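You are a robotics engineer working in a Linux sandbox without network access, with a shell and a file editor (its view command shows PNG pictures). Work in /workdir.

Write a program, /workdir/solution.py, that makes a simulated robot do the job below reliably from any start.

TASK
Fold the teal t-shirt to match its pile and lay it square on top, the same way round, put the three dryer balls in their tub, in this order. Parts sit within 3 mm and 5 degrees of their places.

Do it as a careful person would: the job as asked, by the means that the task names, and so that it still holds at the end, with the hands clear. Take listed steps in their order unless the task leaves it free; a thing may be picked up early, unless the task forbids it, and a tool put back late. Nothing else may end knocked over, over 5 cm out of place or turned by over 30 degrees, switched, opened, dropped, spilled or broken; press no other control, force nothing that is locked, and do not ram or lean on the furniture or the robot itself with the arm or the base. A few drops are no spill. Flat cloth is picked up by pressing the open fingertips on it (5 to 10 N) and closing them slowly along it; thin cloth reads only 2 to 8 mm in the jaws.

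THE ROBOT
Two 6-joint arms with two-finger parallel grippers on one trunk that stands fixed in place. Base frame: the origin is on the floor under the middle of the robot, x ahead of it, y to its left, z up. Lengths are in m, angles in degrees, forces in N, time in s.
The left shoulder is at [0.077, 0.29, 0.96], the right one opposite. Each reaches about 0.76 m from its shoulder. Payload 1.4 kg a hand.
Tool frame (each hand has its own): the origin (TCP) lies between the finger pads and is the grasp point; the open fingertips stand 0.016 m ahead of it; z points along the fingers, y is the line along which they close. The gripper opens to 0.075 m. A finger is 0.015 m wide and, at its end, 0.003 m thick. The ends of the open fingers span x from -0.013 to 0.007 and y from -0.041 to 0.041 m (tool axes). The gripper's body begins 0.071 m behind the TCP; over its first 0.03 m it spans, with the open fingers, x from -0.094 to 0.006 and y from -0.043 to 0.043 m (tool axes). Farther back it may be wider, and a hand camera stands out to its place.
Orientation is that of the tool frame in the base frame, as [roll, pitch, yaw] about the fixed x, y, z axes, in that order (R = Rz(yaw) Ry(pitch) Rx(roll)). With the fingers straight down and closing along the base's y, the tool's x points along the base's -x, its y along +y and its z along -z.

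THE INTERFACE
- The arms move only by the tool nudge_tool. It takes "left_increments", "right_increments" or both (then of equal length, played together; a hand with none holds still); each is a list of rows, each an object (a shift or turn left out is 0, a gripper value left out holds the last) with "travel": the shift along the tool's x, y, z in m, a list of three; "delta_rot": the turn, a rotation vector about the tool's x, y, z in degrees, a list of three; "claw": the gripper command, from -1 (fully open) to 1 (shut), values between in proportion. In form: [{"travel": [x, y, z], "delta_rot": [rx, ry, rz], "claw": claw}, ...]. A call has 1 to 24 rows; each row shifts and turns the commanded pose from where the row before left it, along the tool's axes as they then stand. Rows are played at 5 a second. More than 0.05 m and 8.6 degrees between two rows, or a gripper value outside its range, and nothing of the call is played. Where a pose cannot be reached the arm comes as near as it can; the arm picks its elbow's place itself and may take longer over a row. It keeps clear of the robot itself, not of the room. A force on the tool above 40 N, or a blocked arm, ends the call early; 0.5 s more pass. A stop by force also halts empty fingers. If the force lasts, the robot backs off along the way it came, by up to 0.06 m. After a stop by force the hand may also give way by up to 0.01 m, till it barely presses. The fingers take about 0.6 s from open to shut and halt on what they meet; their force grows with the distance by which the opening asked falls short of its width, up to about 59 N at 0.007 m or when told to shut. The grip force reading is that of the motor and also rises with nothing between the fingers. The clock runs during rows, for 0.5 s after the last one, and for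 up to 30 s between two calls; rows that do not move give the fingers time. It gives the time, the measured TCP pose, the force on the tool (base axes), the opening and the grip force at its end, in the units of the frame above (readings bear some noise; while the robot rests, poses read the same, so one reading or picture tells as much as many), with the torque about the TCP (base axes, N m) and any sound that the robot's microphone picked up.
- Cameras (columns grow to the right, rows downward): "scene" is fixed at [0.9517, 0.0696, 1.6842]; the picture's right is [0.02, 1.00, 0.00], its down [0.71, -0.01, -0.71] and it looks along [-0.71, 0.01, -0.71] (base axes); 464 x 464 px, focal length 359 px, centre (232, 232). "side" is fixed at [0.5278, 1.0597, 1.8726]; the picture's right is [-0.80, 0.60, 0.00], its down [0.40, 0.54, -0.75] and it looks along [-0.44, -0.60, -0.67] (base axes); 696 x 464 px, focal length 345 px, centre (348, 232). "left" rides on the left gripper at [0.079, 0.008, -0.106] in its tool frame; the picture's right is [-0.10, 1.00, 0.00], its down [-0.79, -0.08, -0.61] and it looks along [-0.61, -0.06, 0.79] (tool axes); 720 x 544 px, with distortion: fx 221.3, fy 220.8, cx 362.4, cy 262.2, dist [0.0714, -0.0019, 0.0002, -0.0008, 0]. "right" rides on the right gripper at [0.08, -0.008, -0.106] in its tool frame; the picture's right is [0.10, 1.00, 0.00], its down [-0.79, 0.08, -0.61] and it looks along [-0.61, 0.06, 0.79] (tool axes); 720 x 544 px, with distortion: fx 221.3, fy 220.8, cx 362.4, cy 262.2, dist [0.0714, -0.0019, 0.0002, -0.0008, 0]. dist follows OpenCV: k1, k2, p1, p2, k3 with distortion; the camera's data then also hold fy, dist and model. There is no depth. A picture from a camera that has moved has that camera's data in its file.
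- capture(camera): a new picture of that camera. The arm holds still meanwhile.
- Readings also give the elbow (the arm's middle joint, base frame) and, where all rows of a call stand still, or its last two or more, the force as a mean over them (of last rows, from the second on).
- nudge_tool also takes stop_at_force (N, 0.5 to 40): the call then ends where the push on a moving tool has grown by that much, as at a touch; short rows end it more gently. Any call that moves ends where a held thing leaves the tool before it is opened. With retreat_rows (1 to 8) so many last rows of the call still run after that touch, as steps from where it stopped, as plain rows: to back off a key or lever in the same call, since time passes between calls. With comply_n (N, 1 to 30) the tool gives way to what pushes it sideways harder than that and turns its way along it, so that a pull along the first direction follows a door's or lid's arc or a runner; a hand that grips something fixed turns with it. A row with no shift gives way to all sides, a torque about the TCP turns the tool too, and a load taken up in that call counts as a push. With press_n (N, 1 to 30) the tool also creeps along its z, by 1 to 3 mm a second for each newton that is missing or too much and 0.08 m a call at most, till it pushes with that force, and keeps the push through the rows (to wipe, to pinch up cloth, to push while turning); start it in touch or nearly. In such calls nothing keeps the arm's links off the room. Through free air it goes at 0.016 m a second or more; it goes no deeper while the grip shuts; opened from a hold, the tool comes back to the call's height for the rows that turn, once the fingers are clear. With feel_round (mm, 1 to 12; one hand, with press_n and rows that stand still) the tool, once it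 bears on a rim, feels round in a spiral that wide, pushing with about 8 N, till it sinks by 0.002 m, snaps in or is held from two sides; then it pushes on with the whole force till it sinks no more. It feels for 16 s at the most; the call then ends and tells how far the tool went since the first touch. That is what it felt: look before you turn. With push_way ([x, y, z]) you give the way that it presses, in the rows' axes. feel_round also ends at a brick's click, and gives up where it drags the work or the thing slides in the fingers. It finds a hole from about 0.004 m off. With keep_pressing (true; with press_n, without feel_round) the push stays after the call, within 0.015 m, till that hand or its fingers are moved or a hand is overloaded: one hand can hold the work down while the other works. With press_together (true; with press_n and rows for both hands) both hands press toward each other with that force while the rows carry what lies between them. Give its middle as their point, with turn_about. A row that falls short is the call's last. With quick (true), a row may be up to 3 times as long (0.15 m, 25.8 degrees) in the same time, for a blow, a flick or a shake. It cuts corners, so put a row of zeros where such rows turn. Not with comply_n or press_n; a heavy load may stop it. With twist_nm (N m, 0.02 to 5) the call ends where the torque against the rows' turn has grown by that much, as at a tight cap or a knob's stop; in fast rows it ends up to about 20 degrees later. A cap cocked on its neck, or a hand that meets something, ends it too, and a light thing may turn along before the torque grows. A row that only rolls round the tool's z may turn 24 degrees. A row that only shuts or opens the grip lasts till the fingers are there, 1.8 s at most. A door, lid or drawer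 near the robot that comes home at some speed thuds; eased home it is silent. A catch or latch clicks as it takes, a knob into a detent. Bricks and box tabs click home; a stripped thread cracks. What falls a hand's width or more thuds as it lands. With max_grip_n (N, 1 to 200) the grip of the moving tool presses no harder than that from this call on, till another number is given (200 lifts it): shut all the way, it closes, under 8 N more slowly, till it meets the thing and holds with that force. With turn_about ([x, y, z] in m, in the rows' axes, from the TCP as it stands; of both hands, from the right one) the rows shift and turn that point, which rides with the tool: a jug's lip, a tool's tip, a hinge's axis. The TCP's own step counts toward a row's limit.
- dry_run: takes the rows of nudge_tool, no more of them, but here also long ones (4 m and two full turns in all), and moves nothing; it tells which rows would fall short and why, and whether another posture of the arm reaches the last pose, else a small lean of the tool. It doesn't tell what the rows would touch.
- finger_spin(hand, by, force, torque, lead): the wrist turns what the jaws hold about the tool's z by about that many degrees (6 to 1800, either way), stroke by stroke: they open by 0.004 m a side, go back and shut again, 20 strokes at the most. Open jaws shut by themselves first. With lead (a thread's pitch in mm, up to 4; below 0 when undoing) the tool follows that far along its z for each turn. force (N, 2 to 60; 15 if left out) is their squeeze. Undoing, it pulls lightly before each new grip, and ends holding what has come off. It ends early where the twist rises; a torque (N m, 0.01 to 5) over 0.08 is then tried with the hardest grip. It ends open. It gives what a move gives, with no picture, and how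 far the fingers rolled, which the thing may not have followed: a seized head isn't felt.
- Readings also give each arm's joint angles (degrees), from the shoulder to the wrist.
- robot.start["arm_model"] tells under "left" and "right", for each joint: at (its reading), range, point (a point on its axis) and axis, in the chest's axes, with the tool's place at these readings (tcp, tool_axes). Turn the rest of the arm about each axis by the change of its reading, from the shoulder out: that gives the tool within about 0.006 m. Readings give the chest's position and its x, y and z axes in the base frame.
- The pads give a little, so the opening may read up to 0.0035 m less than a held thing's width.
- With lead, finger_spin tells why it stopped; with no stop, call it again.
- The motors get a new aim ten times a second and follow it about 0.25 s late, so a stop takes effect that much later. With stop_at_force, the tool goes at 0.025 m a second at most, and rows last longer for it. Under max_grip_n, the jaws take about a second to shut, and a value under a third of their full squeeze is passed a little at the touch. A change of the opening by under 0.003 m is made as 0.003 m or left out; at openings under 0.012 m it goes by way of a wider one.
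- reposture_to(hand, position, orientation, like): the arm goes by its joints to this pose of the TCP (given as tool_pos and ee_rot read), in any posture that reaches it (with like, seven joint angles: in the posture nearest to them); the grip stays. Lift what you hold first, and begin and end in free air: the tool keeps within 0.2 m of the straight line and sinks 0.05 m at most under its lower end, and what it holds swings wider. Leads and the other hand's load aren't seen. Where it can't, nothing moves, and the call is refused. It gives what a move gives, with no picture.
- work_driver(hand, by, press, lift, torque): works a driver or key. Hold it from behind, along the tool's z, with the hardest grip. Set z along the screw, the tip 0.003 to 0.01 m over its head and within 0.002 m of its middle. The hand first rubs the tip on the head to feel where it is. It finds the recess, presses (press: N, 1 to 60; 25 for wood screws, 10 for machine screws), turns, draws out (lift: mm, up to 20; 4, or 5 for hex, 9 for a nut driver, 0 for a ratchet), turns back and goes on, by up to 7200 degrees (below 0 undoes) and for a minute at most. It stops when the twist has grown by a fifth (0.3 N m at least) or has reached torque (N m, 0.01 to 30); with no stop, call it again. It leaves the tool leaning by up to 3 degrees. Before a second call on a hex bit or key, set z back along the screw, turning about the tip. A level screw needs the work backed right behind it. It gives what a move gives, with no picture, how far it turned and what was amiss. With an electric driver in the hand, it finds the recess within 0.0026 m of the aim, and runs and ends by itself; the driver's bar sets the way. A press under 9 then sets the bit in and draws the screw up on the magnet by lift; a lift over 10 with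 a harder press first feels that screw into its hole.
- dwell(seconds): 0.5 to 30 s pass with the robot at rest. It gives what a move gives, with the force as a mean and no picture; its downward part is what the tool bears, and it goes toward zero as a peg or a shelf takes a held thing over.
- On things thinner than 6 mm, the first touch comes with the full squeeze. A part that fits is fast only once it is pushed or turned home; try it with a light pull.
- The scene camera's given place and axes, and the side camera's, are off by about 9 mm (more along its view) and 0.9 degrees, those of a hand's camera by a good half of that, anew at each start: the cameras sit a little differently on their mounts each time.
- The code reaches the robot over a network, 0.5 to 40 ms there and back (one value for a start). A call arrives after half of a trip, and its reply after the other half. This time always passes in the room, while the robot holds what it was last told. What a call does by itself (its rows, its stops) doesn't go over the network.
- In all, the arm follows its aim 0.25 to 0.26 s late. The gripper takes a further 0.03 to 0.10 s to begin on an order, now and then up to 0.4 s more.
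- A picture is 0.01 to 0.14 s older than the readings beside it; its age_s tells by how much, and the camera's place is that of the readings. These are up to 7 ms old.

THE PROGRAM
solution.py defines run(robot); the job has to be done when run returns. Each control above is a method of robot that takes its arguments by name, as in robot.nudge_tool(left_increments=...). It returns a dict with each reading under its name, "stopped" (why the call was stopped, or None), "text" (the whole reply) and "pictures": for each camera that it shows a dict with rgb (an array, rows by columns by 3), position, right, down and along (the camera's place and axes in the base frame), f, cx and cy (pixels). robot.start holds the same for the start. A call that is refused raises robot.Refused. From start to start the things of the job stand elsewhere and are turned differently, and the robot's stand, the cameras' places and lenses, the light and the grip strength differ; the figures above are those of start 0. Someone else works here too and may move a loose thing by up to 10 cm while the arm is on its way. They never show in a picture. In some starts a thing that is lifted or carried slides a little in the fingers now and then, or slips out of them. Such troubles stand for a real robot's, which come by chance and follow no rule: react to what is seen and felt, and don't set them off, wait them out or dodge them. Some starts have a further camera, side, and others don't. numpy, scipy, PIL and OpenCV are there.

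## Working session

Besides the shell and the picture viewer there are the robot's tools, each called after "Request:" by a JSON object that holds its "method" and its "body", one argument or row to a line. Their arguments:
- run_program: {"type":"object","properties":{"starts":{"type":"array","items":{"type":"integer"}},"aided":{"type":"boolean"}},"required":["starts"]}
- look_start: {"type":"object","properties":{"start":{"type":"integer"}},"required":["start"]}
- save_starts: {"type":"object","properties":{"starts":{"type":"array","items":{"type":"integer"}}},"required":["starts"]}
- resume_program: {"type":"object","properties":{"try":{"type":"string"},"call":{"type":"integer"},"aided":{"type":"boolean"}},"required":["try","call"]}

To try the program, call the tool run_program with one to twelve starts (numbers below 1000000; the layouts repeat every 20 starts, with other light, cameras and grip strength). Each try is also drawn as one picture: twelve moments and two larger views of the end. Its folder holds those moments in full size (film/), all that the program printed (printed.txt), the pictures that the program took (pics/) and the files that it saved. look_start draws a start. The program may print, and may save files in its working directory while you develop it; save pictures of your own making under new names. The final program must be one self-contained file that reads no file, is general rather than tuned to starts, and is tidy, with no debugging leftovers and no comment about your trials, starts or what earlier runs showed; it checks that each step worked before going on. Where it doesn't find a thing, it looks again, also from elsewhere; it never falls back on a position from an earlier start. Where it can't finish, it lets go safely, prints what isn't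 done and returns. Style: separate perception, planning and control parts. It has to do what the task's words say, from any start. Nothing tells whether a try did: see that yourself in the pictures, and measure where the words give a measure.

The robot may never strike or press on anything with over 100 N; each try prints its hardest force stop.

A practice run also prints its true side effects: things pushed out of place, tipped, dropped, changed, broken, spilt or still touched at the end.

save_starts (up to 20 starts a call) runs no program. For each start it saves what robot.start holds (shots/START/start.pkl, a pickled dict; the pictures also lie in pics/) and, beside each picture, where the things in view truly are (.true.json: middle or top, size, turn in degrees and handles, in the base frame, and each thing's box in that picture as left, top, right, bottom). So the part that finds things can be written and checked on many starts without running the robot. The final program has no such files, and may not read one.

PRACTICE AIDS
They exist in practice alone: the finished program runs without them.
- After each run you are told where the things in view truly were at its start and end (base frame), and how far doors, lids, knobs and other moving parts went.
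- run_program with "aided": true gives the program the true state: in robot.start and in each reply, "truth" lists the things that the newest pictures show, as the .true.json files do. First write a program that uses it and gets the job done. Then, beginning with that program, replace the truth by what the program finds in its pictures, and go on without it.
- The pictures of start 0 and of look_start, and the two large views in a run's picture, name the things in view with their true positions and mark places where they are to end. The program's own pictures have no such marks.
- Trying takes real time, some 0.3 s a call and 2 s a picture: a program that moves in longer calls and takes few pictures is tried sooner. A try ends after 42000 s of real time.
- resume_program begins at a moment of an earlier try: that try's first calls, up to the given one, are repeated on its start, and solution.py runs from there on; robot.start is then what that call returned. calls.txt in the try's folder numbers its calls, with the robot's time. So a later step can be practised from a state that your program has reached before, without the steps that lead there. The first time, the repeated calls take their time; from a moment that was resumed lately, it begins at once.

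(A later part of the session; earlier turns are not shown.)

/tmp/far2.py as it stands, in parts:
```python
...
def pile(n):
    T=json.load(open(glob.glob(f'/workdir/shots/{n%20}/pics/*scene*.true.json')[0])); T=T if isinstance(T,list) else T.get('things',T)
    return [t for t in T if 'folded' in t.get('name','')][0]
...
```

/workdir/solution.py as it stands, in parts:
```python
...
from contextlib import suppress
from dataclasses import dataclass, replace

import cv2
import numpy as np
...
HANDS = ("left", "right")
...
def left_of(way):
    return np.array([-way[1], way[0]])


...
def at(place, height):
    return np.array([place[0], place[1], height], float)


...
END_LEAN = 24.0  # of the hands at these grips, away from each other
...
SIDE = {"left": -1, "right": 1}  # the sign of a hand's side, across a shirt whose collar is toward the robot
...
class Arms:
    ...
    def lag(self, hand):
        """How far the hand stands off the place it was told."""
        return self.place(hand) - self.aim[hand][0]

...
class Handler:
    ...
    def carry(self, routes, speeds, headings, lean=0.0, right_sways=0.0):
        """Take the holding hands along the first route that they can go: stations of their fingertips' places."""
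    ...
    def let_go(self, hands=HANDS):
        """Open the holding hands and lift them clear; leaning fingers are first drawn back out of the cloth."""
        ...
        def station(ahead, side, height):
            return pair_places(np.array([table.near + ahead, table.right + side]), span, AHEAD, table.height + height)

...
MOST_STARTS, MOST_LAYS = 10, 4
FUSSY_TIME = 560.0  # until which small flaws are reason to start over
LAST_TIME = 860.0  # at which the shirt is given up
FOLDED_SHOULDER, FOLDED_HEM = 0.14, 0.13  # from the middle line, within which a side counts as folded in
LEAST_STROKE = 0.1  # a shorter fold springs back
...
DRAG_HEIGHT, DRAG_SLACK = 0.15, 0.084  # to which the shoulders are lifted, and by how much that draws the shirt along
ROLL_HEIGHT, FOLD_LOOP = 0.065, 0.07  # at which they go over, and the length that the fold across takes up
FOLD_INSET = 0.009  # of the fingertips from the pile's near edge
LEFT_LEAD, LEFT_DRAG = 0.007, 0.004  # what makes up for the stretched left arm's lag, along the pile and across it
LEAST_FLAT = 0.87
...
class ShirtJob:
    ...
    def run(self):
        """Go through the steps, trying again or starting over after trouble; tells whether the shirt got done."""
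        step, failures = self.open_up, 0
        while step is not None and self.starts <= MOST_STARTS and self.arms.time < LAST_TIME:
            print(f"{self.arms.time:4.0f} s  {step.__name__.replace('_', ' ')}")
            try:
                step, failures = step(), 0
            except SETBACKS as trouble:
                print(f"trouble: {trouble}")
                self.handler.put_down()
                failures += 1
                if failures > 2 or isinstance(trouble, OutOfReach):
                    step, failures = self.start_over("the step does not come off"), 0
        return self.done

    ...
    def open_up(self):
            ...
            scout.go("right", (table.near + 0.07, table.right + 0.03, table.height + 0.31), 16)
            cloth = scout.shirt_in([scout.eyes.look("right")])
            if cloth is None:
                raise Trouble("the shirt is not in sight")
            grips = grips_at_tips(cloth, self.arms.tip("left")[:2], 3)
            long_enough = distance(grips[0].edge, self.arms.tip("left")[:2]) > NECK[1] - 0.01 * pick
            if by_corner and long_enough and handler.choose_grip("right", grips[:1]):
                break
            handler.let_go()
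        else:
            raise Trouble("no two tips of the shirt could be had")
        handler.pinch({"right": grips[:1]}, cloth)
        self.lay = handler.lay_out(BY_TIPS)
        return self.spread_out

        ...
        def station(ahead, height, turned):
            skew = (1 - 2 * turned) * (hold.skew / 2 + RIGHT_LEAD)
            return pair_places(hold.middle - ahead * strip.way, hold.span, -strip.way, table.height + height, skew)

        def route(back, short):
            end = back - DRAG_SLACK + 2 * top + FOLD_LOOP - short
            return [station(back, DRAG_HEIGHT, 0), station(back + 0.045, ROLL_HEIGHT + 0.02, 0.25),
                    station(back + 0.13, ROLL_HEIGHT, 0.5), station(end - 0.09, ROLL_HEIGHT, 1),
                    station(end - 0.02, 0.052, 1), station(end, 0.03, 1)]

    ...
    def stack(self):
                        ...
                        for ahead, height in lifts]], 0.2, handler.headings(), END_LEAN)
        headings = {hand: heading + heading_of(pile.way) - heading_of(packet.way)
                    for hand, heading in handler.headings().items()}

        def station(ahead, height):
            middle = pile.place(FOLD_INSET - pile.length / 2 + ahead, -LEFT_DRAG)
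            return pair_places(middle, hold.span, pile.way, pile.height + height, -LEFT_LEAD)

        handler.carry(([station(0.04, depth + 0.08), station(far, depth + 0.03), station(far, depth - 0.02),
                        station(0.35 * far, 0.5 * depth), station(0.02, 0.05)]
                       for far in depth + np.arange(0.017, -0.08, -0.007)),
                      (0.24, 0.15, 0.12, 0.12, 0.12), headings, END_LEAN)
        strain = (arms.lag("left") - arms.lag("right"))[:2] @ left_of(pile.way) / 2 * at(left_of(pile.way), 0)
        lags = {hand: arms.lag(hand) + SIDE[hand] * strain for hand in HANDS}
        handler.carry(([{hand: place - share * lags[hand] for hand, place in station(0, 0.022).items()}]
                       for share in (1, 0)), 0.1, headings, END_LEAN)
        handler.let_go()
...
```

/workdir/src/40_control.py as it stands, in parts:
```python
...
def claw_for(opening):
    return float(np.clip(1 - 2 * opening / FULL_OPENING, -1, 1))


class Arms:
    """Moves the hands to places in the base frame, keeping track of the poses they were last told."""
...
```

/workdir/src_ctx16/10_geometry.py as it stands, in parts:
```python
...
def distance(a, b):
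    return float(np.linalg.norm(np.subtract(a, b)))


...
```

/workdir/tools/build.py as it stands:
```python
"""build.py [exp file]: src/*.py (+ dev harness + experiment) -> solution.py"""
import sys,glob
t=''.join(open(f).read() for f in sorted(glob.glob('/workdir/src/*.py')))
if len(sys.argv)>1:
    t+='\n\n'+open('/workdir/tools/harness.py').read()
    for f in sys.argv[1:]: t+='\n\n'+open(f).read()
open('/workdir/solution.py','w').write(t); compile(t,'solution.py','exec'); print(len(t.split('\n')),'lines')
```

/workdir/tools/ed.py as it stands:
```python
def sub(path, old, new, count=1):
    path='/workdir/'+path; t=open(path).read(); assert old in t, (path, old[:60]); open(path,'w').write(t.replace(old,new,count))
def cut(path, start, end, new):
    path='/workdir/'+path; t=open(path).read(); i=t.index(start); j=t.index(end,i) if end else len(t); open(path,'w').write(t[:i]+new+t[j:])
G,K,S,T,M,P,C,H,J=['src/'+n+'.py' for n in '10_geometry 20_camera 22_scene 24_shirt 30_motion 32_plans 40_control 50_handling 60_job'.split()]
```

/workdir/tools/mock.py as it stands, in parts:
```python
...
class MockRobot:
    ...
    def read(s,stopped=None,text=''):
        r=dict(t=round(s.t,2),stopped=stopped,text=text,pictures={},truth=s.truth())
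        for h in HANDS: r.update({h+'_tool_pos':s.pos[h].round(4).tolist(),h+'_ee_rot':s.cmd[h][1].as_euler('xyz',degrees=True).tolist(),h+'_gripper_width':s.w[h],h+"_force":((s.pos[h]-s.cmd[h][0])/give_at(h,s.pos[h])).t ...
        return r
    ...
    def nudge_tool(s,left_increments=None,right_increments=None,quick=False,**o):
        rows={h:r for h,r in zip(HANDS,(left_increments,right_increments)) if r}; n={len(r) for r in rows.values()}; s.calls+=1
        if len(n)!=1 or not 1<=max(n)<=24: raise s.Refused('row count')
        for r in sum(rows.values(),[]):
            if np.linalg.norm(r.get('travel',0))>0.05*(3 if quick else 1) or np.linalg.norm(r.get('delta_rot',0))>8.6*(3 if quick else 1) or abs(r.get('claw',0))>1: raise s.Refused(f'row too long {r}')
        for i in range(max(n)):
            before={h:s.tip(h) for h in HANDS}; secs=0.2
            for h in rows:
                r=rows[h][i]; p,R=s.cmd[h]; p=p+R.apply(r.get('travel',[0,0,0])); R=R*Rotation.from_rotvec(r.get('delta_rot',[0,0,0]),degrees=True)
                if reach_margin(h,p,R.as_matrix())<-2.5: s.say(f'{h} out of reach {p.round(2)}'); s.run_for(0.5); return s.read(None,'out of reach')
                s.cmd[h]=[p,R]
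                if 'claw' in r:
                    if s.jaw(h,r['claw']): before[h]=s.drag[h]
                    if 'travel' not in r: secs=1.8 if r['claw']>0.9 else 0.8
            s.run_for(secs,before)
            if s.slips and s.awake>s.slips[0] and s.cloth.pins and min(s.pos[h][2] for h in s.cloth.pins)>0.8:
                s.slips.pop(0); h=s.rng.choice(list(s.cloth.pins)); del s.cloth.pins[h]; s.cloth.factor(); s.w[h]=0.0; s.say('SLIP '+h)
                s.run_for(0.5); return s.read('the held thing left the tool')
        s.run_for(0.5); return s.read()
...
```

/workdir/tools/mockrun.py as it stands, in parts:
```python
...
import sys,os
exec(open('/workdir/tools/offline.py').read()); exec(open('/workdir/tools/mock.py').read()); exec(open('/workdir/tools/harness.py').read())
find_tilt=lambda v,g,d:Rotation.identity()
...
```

```bash
cd /workdir && python - <<'EOF'
exec(open('tools/ed.py').read())
sub(J,'ROLL_HEIGHT, FOLD_LOOP = 0.065, 0.07','ROLL_HEIGHT, FOLD_LOOP = 0.065, 0.066')
sub(J,"FOLD_INSET = 0.009  # of the fingertips from the pile's near edge\n","FOLD_INSET = 0.014  # of the fingertips from the pile's near edge\nLAY_PULL = 0.012  # by which the shirt is drawn back over the pile as it is laid, so that it lies smooth\n")
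cut(J,'        handler.carry(([station(0.04, depth + 0.08)','        handler.let_go()\n        return self.check_stack','''        def route(short):
            far = depth + LAY_PULL - short
            return [station(0.04, depth + 0.08), station(far, depth + 0.03), station(far, depth - 0.02),
                    station(0.35 * far, 0.5 * depth), station(0.02 - min(short, LAY_PULL), 0.05)]

        last = handler.carry(map(route, np.arange(0, 0.09, 0.006)), (0.24, 0.15, 0.12, 0.12, 0.12), headings, END_LEAN)
        ends = {hand: place - at(0.02 * pile.way, 0.028) for hand, place in last[-1].items()}
        strain = (arms.lag("left") - arms.lag("right"))[:2] @ left_of(pile.way) / 2 * at(left_of(pile.way), 0)
        lags = {hand: arms.lag(hand) + SIDE[hand] * strain for hand in HANDS}
        handler.carry(([{hand: ends[hand] - share * lags[hand] for hand in HANDS}] for share in (1, 0)),
                      0.1, headings, END_LEAN)
''')
sub(J,'LAST_TIME = 860.0  # at which the shirt is given up\n','LAST_TIME, LAST_WALL_TIME = 1150.0, 19500.0  # at which the shirt is given up: by the robot\'s clock, or the real one\n')
sub(J,'FUSSY_TIME = 560.0','FUSSY_TIME = 540.0')
sub(J,'''        step, failures = self.open_up, 0
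        while step is not None and self.starts <= MOST_STARTS and self.arms.time < LAST_TIME:
''','''        step, failures, deadline = self.open_up, 0, monotonic() + LAST_WALL_TIME
        while step and self.starts <= MOST_STARTS and self.arms.time < LAST_TIME and monotonic() < deadline:
''')
sub(G,'from dataclasses import dataclass, replace\n','from dataclasses import dataclass, replace\nfrom time import monotonic\n')
sub('tools/mock.py',"return s.read(None,'out of reach')","return s.read(None,f'{h} hand out of reach')")
EOF
python tools/build.py && awk 'length>120{print FILENAME": "FNR}' solution.py; grep -n "time\." runs/023_start124/solution.py | head -5; cat tools/mockrun.py | head -40
(STATE=packet OMP_NUM_THREADS=1 timeout 250 python tools/mockrun.py final,loose 16 > /tmp/m1.txt 2>&1 &); STATE=flat OMP_NUM_THREADS=1 timeout 250 python tools/mockrun.py final,loose 11 > /tmp/m2.txt 2>&1; sleep 2; tail -25 /tmp/m1.txt; echo ----; tail -25 /tmp/m2.txt
```

```text
2085 lines
1886:        """See that the shirt keeps to the pile's edges; if not, it is taken off again while there is time."""
2025:        s.robot=robot; s.start=robot.start; s.Refused=robot.Refused; s.n=0; s.t0=time.time(); s.minutes=minutes
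2034:            if s.minutes and time.time()-s.t0>60*s.minutes: s.minutes=None; raise Late()
2035:            t=time.time(); r=getattr(s.robot,name)(**k); s.n+=1
2038:            e.update(name=name,args=k,real=time.time()-t,n=s.n,stack=st[::-1])
"mockrun.py exp|final N [N..]: run on the mock, film in view/m<N>.png"
import sys,os
exec(open('/workdir/tools/offline.py').read()); exec(open('/workdir/tools/mock.py').read()); exec(open('/workdir/tools/harness.py').read())
find_tilt=lambda v,g,d:Rotation.identity()
for _f in sys.argv[1].split(','):
    if _f!='final': exec(compile(open(f'/workdir/exp/{_f}.py').read(),_f,'exec'))
if os.environ.get('STATE','heap')!='heap':
    _ou=ShirtJob.open_up; ShirtJob.open_up=lambda s:s.measure if s.starts==1 else None
if os.environ.get('STATE')=='packet': ShirtJob.open_up=lambda s:s.stack if s.starts==1 else None; BallJob.run=lambda s:0
if os.environ.get('STATE')=='hem':
    def open_up(s):
        s.lay=Lay(np.array([0.66,0.245]),0.39,-AHEAD); return s.spread_out if s.starts==1 else None
    ShirtJob.open_up=open_up
_draw=Handler.draw
def draw(s,place,way,length): _draw(s,place,way,length); r.cloth.x[:,:2]+=way*length*0.9
Handler.draw=draw
for n in map(int,sys.argv[2:]):
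    d=f'/tmp/mock/m_start{n}'; os.makedirs(d,exist_ok=True); os.chdir(d); t=time.time()
    r=MockRobot(n,os.environ.get('STATE','heap'),[float(x) for x in os.environ.get('SLIPS','').split()])
    moves=[]; _m=Arms.move
    def rec(s,paths,*a,**k): moves.append(({h:[(np.array(q[0]).tolist(),q[1].as_quat().tolist()) if isinstance(q,tuple) else q.tolist() for q in p] for h,p in paths.items()},a,k,sys._getframe(2).f_code.co_name)); return _m(s,paths,*a,**k)
    Arms.move=rec; run(r); Arms.move=_m; r.snap('end'); pickle.dump(moves,open('moves.pkl','wb'))
    print(n,'real %.0f sim %.0f awake %.0f'%(time.time()-t,r.t,r.awake),r.warn)
    if os.path.exists('notes.txt'): os.system("grep -A14 -E 'Traceback' notes.txt; grep PRINT notes.txt")
    mont([f for f,_ in r.film],6,f'/workdir/view/m{n}.png',0.45,[l for _,l in r.film])
  10 s  <lambda>
  10 s  stack
  41 s  check stack
the shirt stands out up to 0.017 m beyond the pile
Not done: not all the balls are seen in their tub
16 real 7 sim 46 awake 15 []
----
51 t=43 PRINT Done: the shirt lies on its pile and the balls are in their tub.
  10 s  <lambda>
  10 s  measure
  13 s  fold sides
  53 s  draw clear
  62 s  fold across
  82 s  stack
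 116 s  check stack
the shirt stands out up to 0.023 m beyond the pile
 121 s  fetch
starting over: the shirt had to be fetched back
 140 s  <lambda>
Not done: the shirt does not lie neatly on its pile
11 real 27 sim 194 awake 56 []
```

```bash
cd /workdir && cat > exp/inject.py <<'EOF'
_nt=MockRobot.nudge_tool; _count=[0]
def nt(s,left_increments=None,right_increments=None,**o):
    rows=left_increments or right_increments; r=_nt(s,left_increments,right_increments,**o)
    if len(rows)==1 and 'travel' not in rows[0] and abs(rows[0].get('claw',0)-claw_for(0.03))<1e-6 and left_increments:
        _count[0]+=1
        if _count[0]%2: return dict(r,text=r['text']+'\nleft hand out of reach, approached as far as the arm can: row 1')
    return r
MockRobot.nudge_tool=nt
_sw=Arms.swing_to; worst=[0,0]
def sw(s,hand,*a):
    _sw(s,hand,*a); p,R=r.cmd[hand]
    e=(distance(p,s.aim[hand][0]),np.degrees((R.inv()*s.aim[hand][1]).magnitude()))
    if e[0]>worst[0]+1e-3 or e[1]>worst[1]+0.3: worst[:]=np.maximum(worst,e); print('   aim error',hand,np.round(e,3))
Arms.swing_to=sw
EOF
(SLIPS="8 40" OMP_NUM_THREADS=1 timeout 280 python tools/mockrun.py final,loose 8 > /tmp/m1.txt 2>&1 &); STATE=flat OMP_NUM_THREADS=1 timeout 250 python tools/mockrun.py final,loose,inject 9 10 > /tmp/m2.txt 2>&1; for i in $(seq 100); do pgrep -f "mockrun.py final,loose 8" >/dev/null || break; sleep 2; done; tail -45 /tmp/m1.txt; echo ----; tail -40 /tmp/m2.txt
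```

```text
 405 s  open up
 438 s  spread out
 464 s  measure
 469 s  spread out
 490 s  spread out
 516 s  spread out
starting over: the shirt does not come open
 521 s  open up
 553 s  spread out
 578 s  spread out
 606 s  measure
 611 s  spread out
 633 s  spread out
 659 s  measure
 664 s  spread out
starting over: the shirt does not come open
 664 s  open up
 696 s  spread out
 723 s  spread out
 750 s  measure
 755 s  spread out
 778 s  spread out
 804 s  measure
 809 s  spread out
starting over: the shirt does not come open
 809 s  open up
 841 s  spread out
 867 s  spread out
starting over: the shirt does not come open
 872 s  open up
 922 s  spread out
 947 s  spread out
starting over: the shirt would come to lie front up
 952 s  open up
 985 s  spread out
1011 s  spread out
1039 s  measure
1044 s  fold sides
1082 s  draw clear
1090 s  fold across
1111 s  stack
1147 s  check stack
the shirt stands out up to 0.021 m beyond the pile
Not done: the shirt does not lie neatly on its pile
8 real 191 sim 1205 awake 609 [(38.1, 'SLIP left'), (1060.5, 'right hand meets other arm')]
----
52 t=44 PRINT Done: the shirt lies on its pile and the balls are in their tub.
  10 s  <lambda>
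  10 s  measure
  13 s  fold sides
  53 s  draw clear
  62 s  fold across
  82 s  stack
 116 s  check stack
the shirt stands out up to 0.010 m beyond the pile
Done: the shirt lies on its pile and the balls are in their tub.
9 real 25 sim 174 awake 46 []
  10 s  <lambda>
  10 s  measure
  13 s  fold sides
  53 s  draw clear
  62 s  fold across
  82 s  stack
 117 s  check stack
the shirt stands out up to 0.011 m beyond the pile
Done: the shirt lies on its pile and the balls are in their tub.
10 real 24 sim 175 awake 47 []
```

```bash
cd /workdir && sed -i 's/1150.0, 19500.0/1150.0, 19000.0/' src/60_job.py && python tools/build.py && python -c "import ast;ast.parse(open('solution.py').read())" && awk 'length>120{print FILENAME": "FNR}' solution.py; cp solution.py final_C.py; rm -rf src_ctx18; cp -r src src_ctx18; grep -n "open(\|truth\|pickle" solution.py | grep -v "lies_open" ; md5sum solution.py
```

```text
2085 lines
5af84e18ff61be185e9d832e4d6b3dde  solution.py
```

Request:
{"method": "run_program", "body": {
  "starts": [148,149,150,151,152,153,154,155,156,157,158,159],
  "aided": false
}}

```text
start 148: the program ran to its end; ended at 390 s after 407 calls; force stops 0; side effects: none; picture: runs/025_start148/film.png
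truly, at the start (base frame, m): teal t-shirt middle [0.421, 0.2, 0.775], its own corners (two of the hem, then the upper outer ends) [[0.502, 0.195, 0.742], [0.426, 0.177, 0.741], [0.404, 0.298, 0.741], [0.482, 0.127, 0.743]], the middle of its top edge [0.33, 0.253, 0.741], 17% lying open; dryer ball middle [0.55, -0.11, 0.773], turned -90.0 degrees; dryer ball middle [0.535, -0.19, 0.773], turned -50.0 degrees; dryer ball middle [0.47, -0.13, 0.773], turned -10.0 degrees; folded teal t-shirt middle [0.372, -0.38, 0.771], turned -90.0 degrees; folded teal t-shirt middle [0.382, -0.388, 0.75], turned -92.0 degrees
truly, at the end (base frame, m): teal t-shirt middle [0.359, -0.387, 0.798], its own corners (two of the hem, then the upper outer ends) [[0.473, -0.401, 0.803], [0.473, -0.394, 0.788], [0.336, -0.373, 0.796], [0.4, -0.431, 0.814]], the middle of its top edge [0.471, -0.397, 0.806], 23% lying open; dryer ball middle [0.647, -0.107, 0.777], turned -106.0 degrees; dryer ball middle [0.645, -0.193, 0.777], turned -56.0 degrees; dryer ball middle [0.713, -0.193, 0.777], turned 161.0 degrees; folded teal t-shirt middle [0.367, -0.381, 0.771], turned -92.0 degrees; folded teal t-shirt middle [0.381, -0.389, 0.75], turned -92.0 degrees
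  14 s  open up
  73 s  spread out
 104 s  spread out
 134 s  measure
 141 s  spread out
 166 s  spread out
 195 s  measure
 201 s  fold sides
 245 s  draw clear
 256 s  fold across
 279 s  stack
 318 s  check stack
the shirt stands out up to 0.006 m beyond the pile
Done: the shirt lies on its pile and the balls are in their tub.

start 149: the program ran to its end; ended at 787 s after 822 calls; force stops 0; side effects: none; picture: runs/025_start149/film.png
truly, at the start (base frame, m): teal t-shirt middle [0.421, 0.2, 0.775], its own corners (two of the hem, then the upper outer ends) [[0.502, 0.195, 0.742], [0.426, 0.177, 0.741], [0.404, 0.298, 0.741], [0.482, 0.127, 0.743]], the middle of its top edge [0.33, 0.253, 0.741], 17% lying open; dryer ball middle [0.55, -0.11, 0.773], turned -90.0 degrees; dryer ball middle [0.535, -0.19, 0.773], turned -50.0 degrees; dryer ball middle [0.47, -0.13, 0.773], turned -10.0 degrees; folded teal t-shirt middle [0.379, -0.385, 0.771], turned -86.0 degrees; folded teal t-shirt middle [0.392, -0.389, 0.75], turned -88.0 degrees; dryer ball board middle [0.59, -0.15, 0.744], turned -90.0 degrees
truly, at the end (base frame, m): teal t-shirt middle [0.371, -0.391, 0.796], its own corners (two of the hem, then the upper outer ends) [[0.466, -0.328, 0.798], [0.478, -0.419, 0.789], [0.375, -0.443, 0.795], [0.423, -0.39, 0.804]], the middle of its top edge [0.493, -0.372, 0.797], 28% lying open; dryer ball middle [0.697, -0.119, 0.777], turned -78.0 degrees; dryer ball middle [0.644, -0.195, 0.778], turned -52.0 degrees; dryer ball middle [0.711, -0.191, 0.776], turned -107.0 degrees; folded teal t-shirt middle [0.379, -0.385, 0.771], turned -86.0 degrees; folded teal t-shirt middle [0.392, -0.389, 0.75], turned -88.0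 degrees
  13 s  open up
  69 s  spread out
  98 s  spread out
 128 s  measure
 134 s  fold sides
 174 s  draw clear
 185 s  fold across
 217 s  stack
 258 s  check stack
the shirt stands out up to 0.021 m beyond the pile
 264 s  fetch
starting over: the shirt had to be fetched back
 287 s  open up
 343 s  spread out
 374 s  spread out
starting over: the shirt does not come open
 379 s  open up
 429 s  spread out
starting over: the shirt does not come open
 435 s  open up
 472 s  spread out
 505 s  spread out
 535 s  measure
 541 s  spread out
 570 s  spread out
 600 s  measure
 606 s  fold sides
 646 s  draw clear
 657 s  fold across
 681 s  stack
 718 s  check stack
the shirt stands out up to 0.015 m beyond the pile
Done: the shirt lies on its pile and the balls are in their tub.

start 150: the program ran to its end; ended at 327 s after 327 calls; force stops 0; side effects: none; picture: runs/025_start150/film.png
truly, at the start (base frame, m): teal t-shirt middle [0.42, 0.22, 0.777], its own corners (two of the hem, then the upper outer ends) [[0.408, 0.287, 0.742], [0.438, 0.243, 0.742], [0.427, 0.111, 0.741], [0.357, 0.233, 0.745]], the middle of its top edge [0.414, 0.19, 0.803], 16% lying open; dryer ball middle [0.55, -0.11, 0.773], turned -90.0 degrees; dryer ball middle [0.535, -0.19, 0.773], turned -50.0 degrees; dryer ball middle [0.47, -0.13, 0.773], turned -10.0 degrees; folded teal t-shirt middle [0.413, -0.38, 0.771], turned -95.0 degrees; folded teal t-shirt middle [0.422, -0.393, 0.75], turned -97.0 degrees
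truly, at the end (base frame, m): teal t-shirt middle [0.387, -0.379, 0.795], its own corners (two of the hem, then the upper outer ends) [[0.489, -0.333, 0.8], [0.486, -0.418, 0.793], [0.419, -0.359, 0.786], [0.423, -0.44, 0.799]], the middle of its top edge [0.496, -0.372, 0.804], 26% lying open; dryer ball middle [0.637, -0.119, 0.778], turned -92.0 degrees; dryer ball middle [0.713, -0.123, 0.776], turned -140.0 degrees; dryer ball middle [0.644, -0.174, 0.777], turned 45.0 degrees; folded teal t-shirt middle [0.413, -0.38, 0.771], turned -95.0 degrees; folded teal t-shirt middle [0.422, -0.393, 0.75], turned -97.0 degrees
  13 s  open up
  68 s  spread out
  96 s  spread out
 126 s  measure
 132 s  fold sides
 176 s  draw clear
 187 s  fold across
 217 s  stack
 257 s  check stack
the shirt stands out up to 0.015 m beyond the pile
Done: the shirt lies on its pile and the balls are in their tub.

start 151: the program ran to its end; ended at 343 s after 341 calls; force stops 0; side effects: none; picture: runs/025_start151/film.png
truly, at the start (base frame, m): teal t-shirt middle [0.421, 0.2, 0.775], its own corners (two of the hem, then the upper outer ends) [[0.502, 0.195, 0.742], [0.426, 0.177, 0.741], [0.404, 0.298, 0.741], [0.482, 0.127, 0.743]], the middle of its top edge [0.33, 0.253, 0.741], 17% lying open; dryer ball middle [0.55, -0.11, 0.773], turned -90.0 degrees; dryer ball middle [0.535, -0.19, 0.773], turned -50.0 degrees; dryer ball middle [0.47, -0.13, 0.773], turned -10.0 degrees; folded teal t-shirt middle [0.427, -0.379, 0.771], turned -91.0 degrees; folded teal t-shirt middle [0.436, -0.388, 0.75], turned -94.0 degrees
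truly, at the end (base frame, m): teal t-shirt middle [0.405, -0.38, 0.797], its own corners (two of the hem, then the upper outer ends) [[0.496, -0.356, 0.796], [0.49, -0.405, 0.798], [0.412, -0.361, 0.786], [0.448, -0.402, 0.808]], the middle of its top edge [0.52, -0.387, 0.787], 26% lying open; dryer ball middle [0.697, -0.148, 0.777], turned -84.0 degrees; dryer ball middle [0.638, -0.128, 0.778], turned -53.0 degrees; dryer ball middle [0.643, -0.187, 0.777], turned -9.0 degrees; folded teal t-shirt middle [0.427, -0.379, 0.771], turned -91.0 degrees; folded teal t-shirt middle [0.436, -0.388, 0.75], turned -94.0 degrees
  14 s  open up
  78 s  spread out
 107 s  spread out
 138 s  measure
 144 s  fold sides
 188 s  draw clear
 200 s  fold across
 226 s  stack
 272 s  check stack
the shirt stands out up to 0.006 m beyond the pile
Done: the shirt lies on its pile and the balls are in their tub.

start 152: the program ran to its end; ended at 347 s after 348 calls; force stops 0; side effects: none; picture: runs/025_start152/film.png
truly, at the start (base frame, m): teal t-shirt middle [0.421, 0.2, 0.775], its own corners (two of the hem, then the upper outer ends) [[0.502, 0.195, 0.742], [0.426, 0.177, 0.741], [0.404, 0.298, 0.741], [0.482, 0.127, 0.743]], the middle of its top edge [0.33, 0.253, 0.741], 17% lying open; dryer ball middle [0.55, -0.11, 0.773], turned -90.0 degrees; dryer ball middle [0.535, -0.19, 0.773], turned -50.0 degrees; dryer ball middle [0.47, -0.13, 0.773], turned -10.0 degrees; folded teal t-shirt middle [0.38, -0.377, 0.771], turned -91.0 degrees; folded teal t-shirt middle [0.389, -0.386, 0.75], turned -93.0 degrees; dryer ball board middle [0.59, -0.15, 0.744], turned -90.0 degrees
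truly, at the end (base frame, m): teal t-shirt middle [0.369, -0.383, 0.796], its own corners (two of the hem, then the upper outer ends) [[0.478, -0.333, 0.786], [0.465, -0.428, 0.79], [0.427, -0.38, 0.786], [0.411, -0.378, 0.808]], the middle of its top edge [0.484, -0.364, 0.793], 27% lying open; dryer ball middle [0.709, -0.125, 0.777], turned -81.0 degrees; dryer ball middle [0.636, -0.131, 0.777], turned -52.0 degrees; dryer ball middle [0.661, -0.191, 0.778], turned -10.0 degrees; folded teal t-shirt middle [0.38, -0.377, 0.771], turned -91.0 degrees; folded teal t-shirt middle [0.389, -0.386, 0.75], turned -93.0 degrees
  14 s  open up
  77 s  spread out
 107 s  spread out
 138 s  measure
 144 s  fold sides
 202 s  draw clear
 213 s  fold across
 239 s  stack
 276 s  check stack
the shirt stands out up to 0.010 m beyond the pile
Done: the shirt lies on its pile and the balls are in their tub.

start 153: the program ran to its end; ended at 662 s after 692 calls; force stops 0; side effects: none; picture: runs/025_start153/film.png
truly, at the start (base frame, m): teal t-shirt middle [0.439, 0.22, 0.775], its own corners (two of the hem, then the upper outer ends) [[0.358, 0.225, 0.742], [0.434, 0.243, 0.741], [0.456, 0.122, 0.741], [0.378, 0.293, 0.743]], the middle of its top edge [0.53, 0.167, 0.741], 17% lying open; dryer ball middle [0.55, -0.11, 0.773], turned -90.0 degrees; dryer ball middle [0.535, -0.19, 0.773], turned -50.0 degrees; dryer ball middle [0.47, -0.13, 0.773], turned -10.0 degrees; folded teal t-shirt middle [0.385, -0.383, 0.771], turned -84.0 degrees; folded teal t-shirt middle [0.399, -0.385, 0.75], turned -87.0 degrees
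truly, at the end (base frame, m): teal t-shirt middle [0.371, -0.384, 0.796], its own corners (two of the hem, then the upper outer ends) [[0.487, -0.369, 0.791], [0.47, -0.411, 0.79], [0.43, -0.367, 0.79], [0.349, -0.382, 0.796]], the middle of its top edge [0.479, -0.351, 0.805], 27% lying open; dryer ball middle [0.643, -0.115, 0.777], turned -93.0 degrees; dryer ball middle [0.698, -0.158, 0.777], turned 160.0 degrees; dryer ball middle [0.641, -0.191, 0.777], turned -12.0 degrees; folded teal t-shirt middle [0.385, -0.383, 0.771], turned -84.0 degrees; folded teal t-shirt middle [0.399, -0.385, 0.75], turned -87.0 degrees
truly, parts that move: dehumidifier switch turns from 0 (shut) to 50 (open) degrees: -0 at the start, -0 to -0 on the way, -0 at the end
  14 s  open up
  73 s  spread out
 103 s  spread out
 132 s  spread out
starting over: the shirt would come to lie front up
 138 s  open up
 172 s  spread out
 202 s  spread out
 233 s  spread out
starting over: the shirt does not come open
 246 s  open up
 304 s  spread out
 336 s  spread out
starting over: the shirt would come to lie front up
 342 s  open up
 376 s  spread out
 404 s  spread out
 435 s  measure
 441 s  fold sides
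 500 s  draw clear
 511 s  fold across
 535 s  stack
 582 s  check stack
the shirt stands out up to 0.009 m beyond the pile
trouble with a ball: a ball is no longer where it was seen
Done: the shirt lies on its pile and the balls are in their tub.

start 154: the program ran to its end; ended at 347 s after 342 calls; force stops 0; side effects: none; picture: runs/025_start154/film.png
truly, at the start (base frame, m): teal t-shirt middle [0.44, 0.2, 0.777], its own corners (two of the hem, then the upper outer ends) [[0.452, 0.133, 0.742], [0.422, 0.177, 0.742], [0.433, 0.309, 0.741], [0.503, 0.187, 0.745]], the middle of its top edge [0.446, 0.23, 0.803], 17% lying open; dryer ball middle [0.55, -0.11, 0.773], turned -90.0 degrees; dryer ball middle [0.535, -0.19, 0.773], turned -50.0 degrees; dryer ball middle [0.47, -0.13, 0.773], turned -10.0 degrees; folded teal t-shirt middle [0.404, -0.371, 0.771], turned -88.0 degrees; folded teal t-shirt middle [0.414, -0.377, 0.75], turned -90.0 degrees
truly, at the end (base frame, m): teal t-shirt middle [0.398, -0.376, 0.795], its own corners (two of the hem, then the upper outer ends) [[0.504, -0.31, 0.785], [0.495, -0.418, 0.79], [0.475, -0.384, 0.804], [0.436, -0.417, 0.8]], the middle of its top edge [0.513, -0.371, 0.792], 27% lying open; dryer ball middle [0.711, -0.13, 0.776], turned -142.0 degrees; dryer ball middle [0.641, -0.193, 0.777], turned -50.0 degrees; dryer ball middle [0.704, -0.181, 0.777], turned 153.0 degrees; folded teal t-shirt middle [0.404, -0.371, 0.771], turned -88.0 degrees; folded teal t-shirt middle [0.414, -0.377, 0.75], turned -90.0 degrees
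  14 s  open up
  73 s  spread out
 102 s  spread out
 136 s  measure
 142 s  fold sides
 186 s  draw clear
 198 s  fold across
 231 s  stack
 276 s  check stack
the shirt stands out up to 0.017 m beyond the pile
Done: the shirt lies on its pile and the balls are in their tub.

start 155: the program ran to its end; ended at 888 s after 915 calls; force stops 0; side effects: none; picture: runs/025_start155/film.png
truly, at the start (base frame, m): teal t-shirt middle [0.44, 0.2, 0.777], its own corners (two of the hem, then the upper outer ends) [[0.452, 0.133, 0.742], [0.422, 0.177, 0.742], [0.433, 0.309, 0.741], [0.503, 0.187, 0.745]], the middle of its top edge [0.446, 0.23, 0.803], 17% lying open; dryer ball middle [0.55, -0.11, 0.773], turned -90.0 degrees; dryer ball middle [0.535, -0.19, 0.773], turned -50.0 degrees; dryer ball middle [0.47, -0.13, 0.773], turned -10.0 degrees; folded teal t-shirt middle [0.385, -0.37, 0.771], turned -92.0 degrees; folded teal t-shirt middle [0.394, -0.38, 0.75], turned -95.0 degrees
truly, at the end (base frame, m): teal t-shirt middle [0.365, -0.372, 0.796], its own corners (two of the hem, then the upper outer ends) [[0.518, -0.356, 0.802], [0.504, -0.417, 0.795], [0.417, -0.38, 0.787], [0.383, -0.383, 0.794]], the middle of its top edge [0.437, -0.361, 0.799], 28% lying open; dryer ball middle [0.695, -0.165, 0.777], turned -85.0 degrees; dryer ball middle [0.636, -0.127, 0.777], turned -56.0 degrees; dryer ball middle [0.65, -0.189, 0.777], turned -30.0 degrees; folded teal t-shirt middle [0.385, -0.37, 0.771], turned -92.0 degrees; folded teal t-shirt middle [0.394, -0.38, 0.75], turned -95.0 degrees
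truly, parts that move: dehumidifier switch turns from 0 (shut) to 50 (open) degrees: -0 at the start, -0 to -0 on the way, -0 at the end
  14 s  open up
  92 s  spread out
 123 s  spread out
starting over: the shirt does not come open
 129 s  open up
 164 s  spread out
 192 s  spread out
starting over: the shirt would come to lie front up
 198 s  open up
 236 s  spread out
trouble: stopped in row 4 (right hand): the held thing left the tool; the commanded pose is now the measured one
 260 s  spread out
trouble: the shirt has slipped out of a hand
 283 s  spread out
starting over: the shirt does not come open
 287 s  open up
 327 s  spread out
 355 s  spread out
starting over: the shirt would come to lie front up
 361 s  open up
 397 s  spread out
 442 s  spread out
 480 s  measure
 486 s  fold sides
 528 s  draw clear
starting over: the sides did not fold straight
 528 s  open up
 599 s  spread out
 634 s  spread out
 666 s  measure
 673 s  fold sides
 717 s  draw clear
 728 s  fold across
 758 s  stack
 801 s  check stack
the shirt stands out up to 0.023 m beyond the pile
trouble with a ball: stopped in row 1 (right hand): the held thing left the tool; the commanded pose is now the measured one
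Not done: the shirt does not lie neatly on its pile

start 156: the program ran to its end; ended at 622 s after 637 calls; force stops 0; side effects: none; picture: runs/025_start156/film.png
truly, at the start (base frame, m): teal t-shirt middle [0.42, 0.22, 0.777], its own corners (two of the hem, then the upper outer ends) [[0.408, 0.287, 0.742], [0.438, 0.243, 0.742], [0.427, 0.111, 0.741], [0.357, 0.233, 0.745]], the middle of its top edge [0.414, 0.19, 0.803], 16% lying open; dryer ball middle [0.55, -0.11, 0.773], turned -90.0 degrees; dryer ball middle [0.535, -0.19, 0.773], turned -50.0 degrees; dryer ball middle [0.47, -0.13, 0.773], turned -10.0 degrees; folded teal t-shirt middle [0.424, -0.384, 0.771], turned -91.0 degrees; folded teal t-shirt middle [0.434, -0.393, 0.75], turned -94.0 degrees
truly, at the end (base frame, m): teal t-shirt middle [0.394, -0.385, 0.795], its own corners (two of the hem, then the upper outer ends) [[0.502, -0.347, 0.786], [0.507, -0.412, 0.792], [0.412, -0.402, 0.796], [0.441, -0.408, 0.818]], the middle of its top edge [0.508, -0.376, 0.799], 26% lying open; dryer ball middle [0.689, -0.115, 0.777], turned -88.0 degrees; dryer ball middle [0.645, -0.139, 0.777], turned -54.0 degrees; dryer ball middle [0.671, -0.193, 0.778], turned -19.0 degrees; folded teal t-shirt middle [0.425, -0.384, 0.771], turned -91.0 degrees; folded teal t-shirt middle [0.434, -0.393, 0.75], turned -94.0 degrees
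  13 s  open up
  68 s  spread out
starting over: the shirt does not come open
  74 s  open up
 107 s  spread out
 137 s  measure
 143 s  fold sides
 186 s  draw clear
 197 s  fold across
 219 s  stack
 258 s  check stack
the shirt stands out up to 0.022 m beyond the pile
 264 s  fetch
starting over: the shirt had to be fetched back
 289 s  open up
 368 s  spread out
 397 s  spread out
 427 s  measure
 433 s  fold sides
 474 s  draw clear
 486 s  fold across
 511 s  stack
 550 s  check stack
the shirt stands out up to 0.021 m beyond the pile
Not done: the shirt does not lie neatly on its pile

start 157: the program ran to its end; ended at 357 s after 350 calls; force stops 0; side effects: none; picture: runs/025_start157/film.png
truly, at the start (base frame, m): teal t-shirt middle [0.44, 0.2, 0.777], its own corners (two of the hem, then the upper outer ends) [[0.452, 0.133, 0.742], [0.422, 0.177, 0.742], [0.433, 0.309, 0.741], [0.503, 0.187, 0.745]], the middle of its top edge [0.446, 0.23, 0.803], 17% lying open; dryer ball middle [0.55, -0.11, 0.773], turned -90.0 degrees; dryer ball middle [0.535, -0.19, 0.773], turned -50.0 degrees; dryer ball middle [0.47, -0.13, 0.773], turned -10.0 degrees; folded teal t-shirt middle [0.407, -0.388, 0.771], turned -83.0 degrees; folded teal t-shirt middle [0.421, -0.389, 0.75], turned -86.0 degrees
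truly, at the end (base frame, m): teal t-shirt middle [0.402, -0.39, 0.794], its own corners (two of the hem, then the upper outer ends) [[0.505, -0.387, 0.791], [0.51, -0.432, 0.796], [0.419, -0.37, 0.786], [0.451, -0.422, 0.8]], the middle of its top edge [0.519, -0.365, 0.799], 27% lying open; dryer ball middle [0.637, -0.124, 0.778], turned -91.0 degrees; dryer ball middle [0.711, -0.117, 0.777], turned -51.0 degrees; dryer ball middle [0.66, -0.171, 0.777], turned 13.0 degrees; folded teal t-shirt middle [0.407, -0.388, 0.771], turned -83.0 degrees; folded teal t-shirt middle [0.421, -0.389, 0.75], turned -86.0 degrees
  14 s  open up
  71 s  spread out
 102 s  spread out
 133 s  measure
 140 s  fold sides
 204 s  draw clear
 216 s  fold across
 242 s  stack
 283 s  check stack
the shirt stands out up to 0.015 m beyond the pile
Done: the shirt lies on its pile and the balls are in their tub.

start 158: the program ran to its end; ended at 386 s after 385 calls; force stops 0; side effects: none; picture: runs/025_start158/film.png
truly, at the start (base frame, m): teal t-shirt middle [0.42, 0.22, 0.777], its own corners (two of the hem, then the upper outer ends) [[0.408, 0.287, 0.742], [0.438, 0.243, 0.742], [0.427, 0.111, 0.741], [0.357, 0.233, 0.745]], the middle of its top edge [0.414, 0.19, 0.803], 16% lying open; dryer ball middle [0.55, -0.11, 0.773], turned -90.0 degrees; dryer ball middle [0.535, -0.19, 0.773], turned -50.0 degrees; dryer ball middle [0.47, -0.13, 0.773], turned -10.0 degrees; folded teal t-shirt middle [0.399, -0.365, 0.771], turned -89.0 degrees; folded teal t-shirt middle [0.408, -0.372, 0.75], turned -91.0 degrees; dryer ball board middle [0.59, -0.15, 0.744], turned -90.0 degrees
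truly, at the end (base frame, m): teal t-shirt middle [0.383, -0.372, 0.796], its own corners (two of the hem, then the upper outer ends) [[0.483, -0.346, 0.788], [0.467, -0.449, 0.794], [0.429, -0.311, 0.808], [0.429, -0.394, 0.799]], the middle of its top edge [0.492, -0.353, 0.783], 26% lying open; dryer ball middle [0.641, -0.191, 0.778], turned -92.0 degrees; dryer ball middle [0.71, -0.187, 0.777], turned -153.0 degrees; dryer ball middle [0.714, -0.139, 0.777], turned 139.0 degrees; folded teal t-shirt middle [0.399, -0.365, 0.771], turned -89.0 degrees; folded teal t-shirt middle [0.408, -0.372, 0.75], turned -91.0 degrees
truly, parts that move: dehumidifier switch turns from 0 (shut) to 50 (open) degrees: -0 at the start, -0 to -0 on the way, -0 at the end
  14 s  open up
  70 s  spread out
 101 s  spread out
 135 s  spread out
 165 s  spread out
 194 s  measure
 200 s  fold sides
 244 s  draw clear
 256 s  fold across
 277 s  stack
 315 s  check stack
the shirt stands out up to 0.016 m beyond the pile
Done: the shirt lies on its pile and the balls are in their tub.

start 159: the program ran to its end; ended at 760 s after 772 calls; force stops 0; side effects: none; picture: runs/025_start159/film.png
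truly, at the start (base frame, m): teal t-shirt middle [0.42, 0.22, 0.777], its own corners (two of the hem, then the upper outer ends) [[0.408, 0.287, 0.742], [0.438, 0.243, 0.742], [0.427, 0.111, 0.741], [0.357, 0.233, 0.745]], the middle of its top edge [0.414, 0.19, 0.803], 16% lying open; dryer ball middle [0.55, -0.11, 0.773], turned -90.0 degrees; dryer ball middle [0.535, -0.19, 0.773], turned -50.0 degrees; dryer ball middle [0.47, -0.13, 0.773], turned -10.0 degrees; folded teal t-shirt middle [0.399, -0.365, 0.771], turned -89.0 degrees; folded teal t-shirt middle [0.408, -0.372, 0.75], turned -91.0 degrees
truly, at the end (base frame, m): teal t-shirt middle [0.394, -0.363, 0.794], its own corners (two of the hem, then the upper outer ends) [[0.526, -0.342, 0.793], [0.513, -0.419, 0.787], [0.414, -0.326, 0.79], [0.429, -0.399, 0.798]], the middle of its top edge [0.502, -0.349, 0.805], 28% lying open; dryer ball middle [0.71, -0.124, 0.777], turned -83.0 degrees; dryer ball middle [0.641, -0.151, 0.777], turned 14.0 degrees; dryer ball middle [0.703, -0.188, 0.777], turned 176.0 degrees; folded teal t-shirt middle [0.399, -0.364, 0.771], turned -89.0 degrees; folded teal t-shirt middle [0.408, -0.372, 0.75], turned -91.0 degrees
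  14 s  open up
  69 s  spread out
 100 s  spread out
 131 s  measure
 137 s  fold sides
 179 s  draw clear
 192 s  fold across
 224 s  stack
 266 s  check stack
the shirt stands out up to 0.025 m beyond the pile
 273 s  fetch
starting over: the shirt had to be fetched back
 297 s  open up
trouble: the left hand gets no cloth between its fingers
 326 s  open up
 382 s  spread out
 412 s  spread out
starting over: the shirt would come to lie front up
 418 s  open up
 452 s  spread out
trouble: the right hand gets no cloth between its fingers
 488 s  spread out
 521 s  spread out
 552 s  measure
 558 s  fold sides
 603 s  draw clear
 616 s  fold across
 637 s  stack
 678 s  check stack
the shirt stands out up to 0.019 m beyond the pile
trouble with a ball: a ball is no longer where it was seen
Done: the shirt lies on its pile and the balls are in their tub.
```

```bash
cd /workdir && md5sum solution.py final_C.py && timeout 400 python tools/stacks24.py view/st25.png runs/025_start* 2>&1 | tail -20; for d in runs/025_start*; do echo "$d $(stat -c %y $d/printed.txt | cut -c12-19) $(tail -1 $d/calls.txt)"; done
```

```text
5af84e18ff61be185e9d832e4d6b3dde  solution.py
5af84e18ff61be185e9d832e4d6b3dde  final_C.py
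148 279 table 0.748 pile [ 0.368 -0.379] -1 0.222 0.197 near,right,far,left [ 5. -1.  2. -4.] printed 0.006
149 217 table 0.74 pile [ 0.378 -0.386] 4 0.225 0.201 near,right,far,left [ 4. 23.  8.  4.] printed 0.021
149 681 table 0.74 pile [ 0.377 -0.385] 2 0.225 0.201 near,right,far,left [ 5.  8. 17.  7.] printed 0.015
150 217 table 0.748 pile [ 0.407 -0.376] -5 0.224 0.196 near,right,far,left [13.  2. -2. -0.] printed 0.015
151 226 table 0.748 pile [ 0.421 -0.38 ] -2 0.224 0.202 near,right,far,left [ 6.  1. -3. -1.] printed 0.006
152 239 table 0.748 pile [ 0.375 -0.377] 2 0.227 0.199 near,right,far,left [ 1. 18.  6. -5.] printed 0.01
153 535 table 0.752 pile [ 0.382 -0.382] 6 0.223 0.197 near,right,far,left [ 1.  2. 10.  5.] printed 0.009
154 231 table 0.752 pile [ 0.396 -0.369] 3 0.223 0.194 near,right,far,left [ 2. 19.  9. -3.] printed 0.017
155 758 table 0.756 pile [ 0.38  -0.371] 2 0.229 0.2 near,right,far,left [ 1. 14. 23. 20.] printed 0.023
156 219 table 0.744 pile [ 0.419 -0.382] -3 0.225 0.199 near,right,far,left [ 20.   5. -14.   7.] printed 0.022
156 511 table 0.744 pile [ 0.42  -0.381] -3 0.225 0.201 near,right,far,left [20.  4. -6. -2.] printed 0.021
157 242 table 0.756 pile [ 0.396 -0.386] 6 0.224 0.192 near,right,far,left [ 1.  9. 12.  1.] printed 0.015
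158 277 table 0.752 pile [ 0.388 -0.361] -1 0.219 0.187 near,right,far,left [ 2. 10.  5.  9.] printed 0.016
159 224 table 0.752 pile [ 0.391 -0.366] 3 0.225 0.195 near,right,far,left [ 1.  4. 20. 11.] printed 0.025
159 637 table 0.752 pile [ 0.391 -0.365] 1 0.225 0.196 near,right,far,left [ 1.  2. 17. 12.] printed 0.019
runs/025_start148 15:45:25 407 390.2 s capture
runs/025_start149 17:16:42 822 787.1 s capture
runs/025_start150 15:22:27 327 327.1 s capture
runs/025_start151 15:32:03 341 343.1 s capture
runs/025_start152 15:23:55 348 346.6 s capture
runs/025_start153 16:38:11 692 662.4 s capture
runs/025_start154 15:35:16 342 347.4 s capture
runs/025_start155 17:44:12 915 888.1 s capture
runs/025_start156 16:39:59 637 621.9 s capture
runs/025_start157 15:29:16 350 356.7 s capture
runs/025_start158 15:36:00 385 386.4 s capture
runs/025_start159 17:14:02 772 760.5 s capture
```

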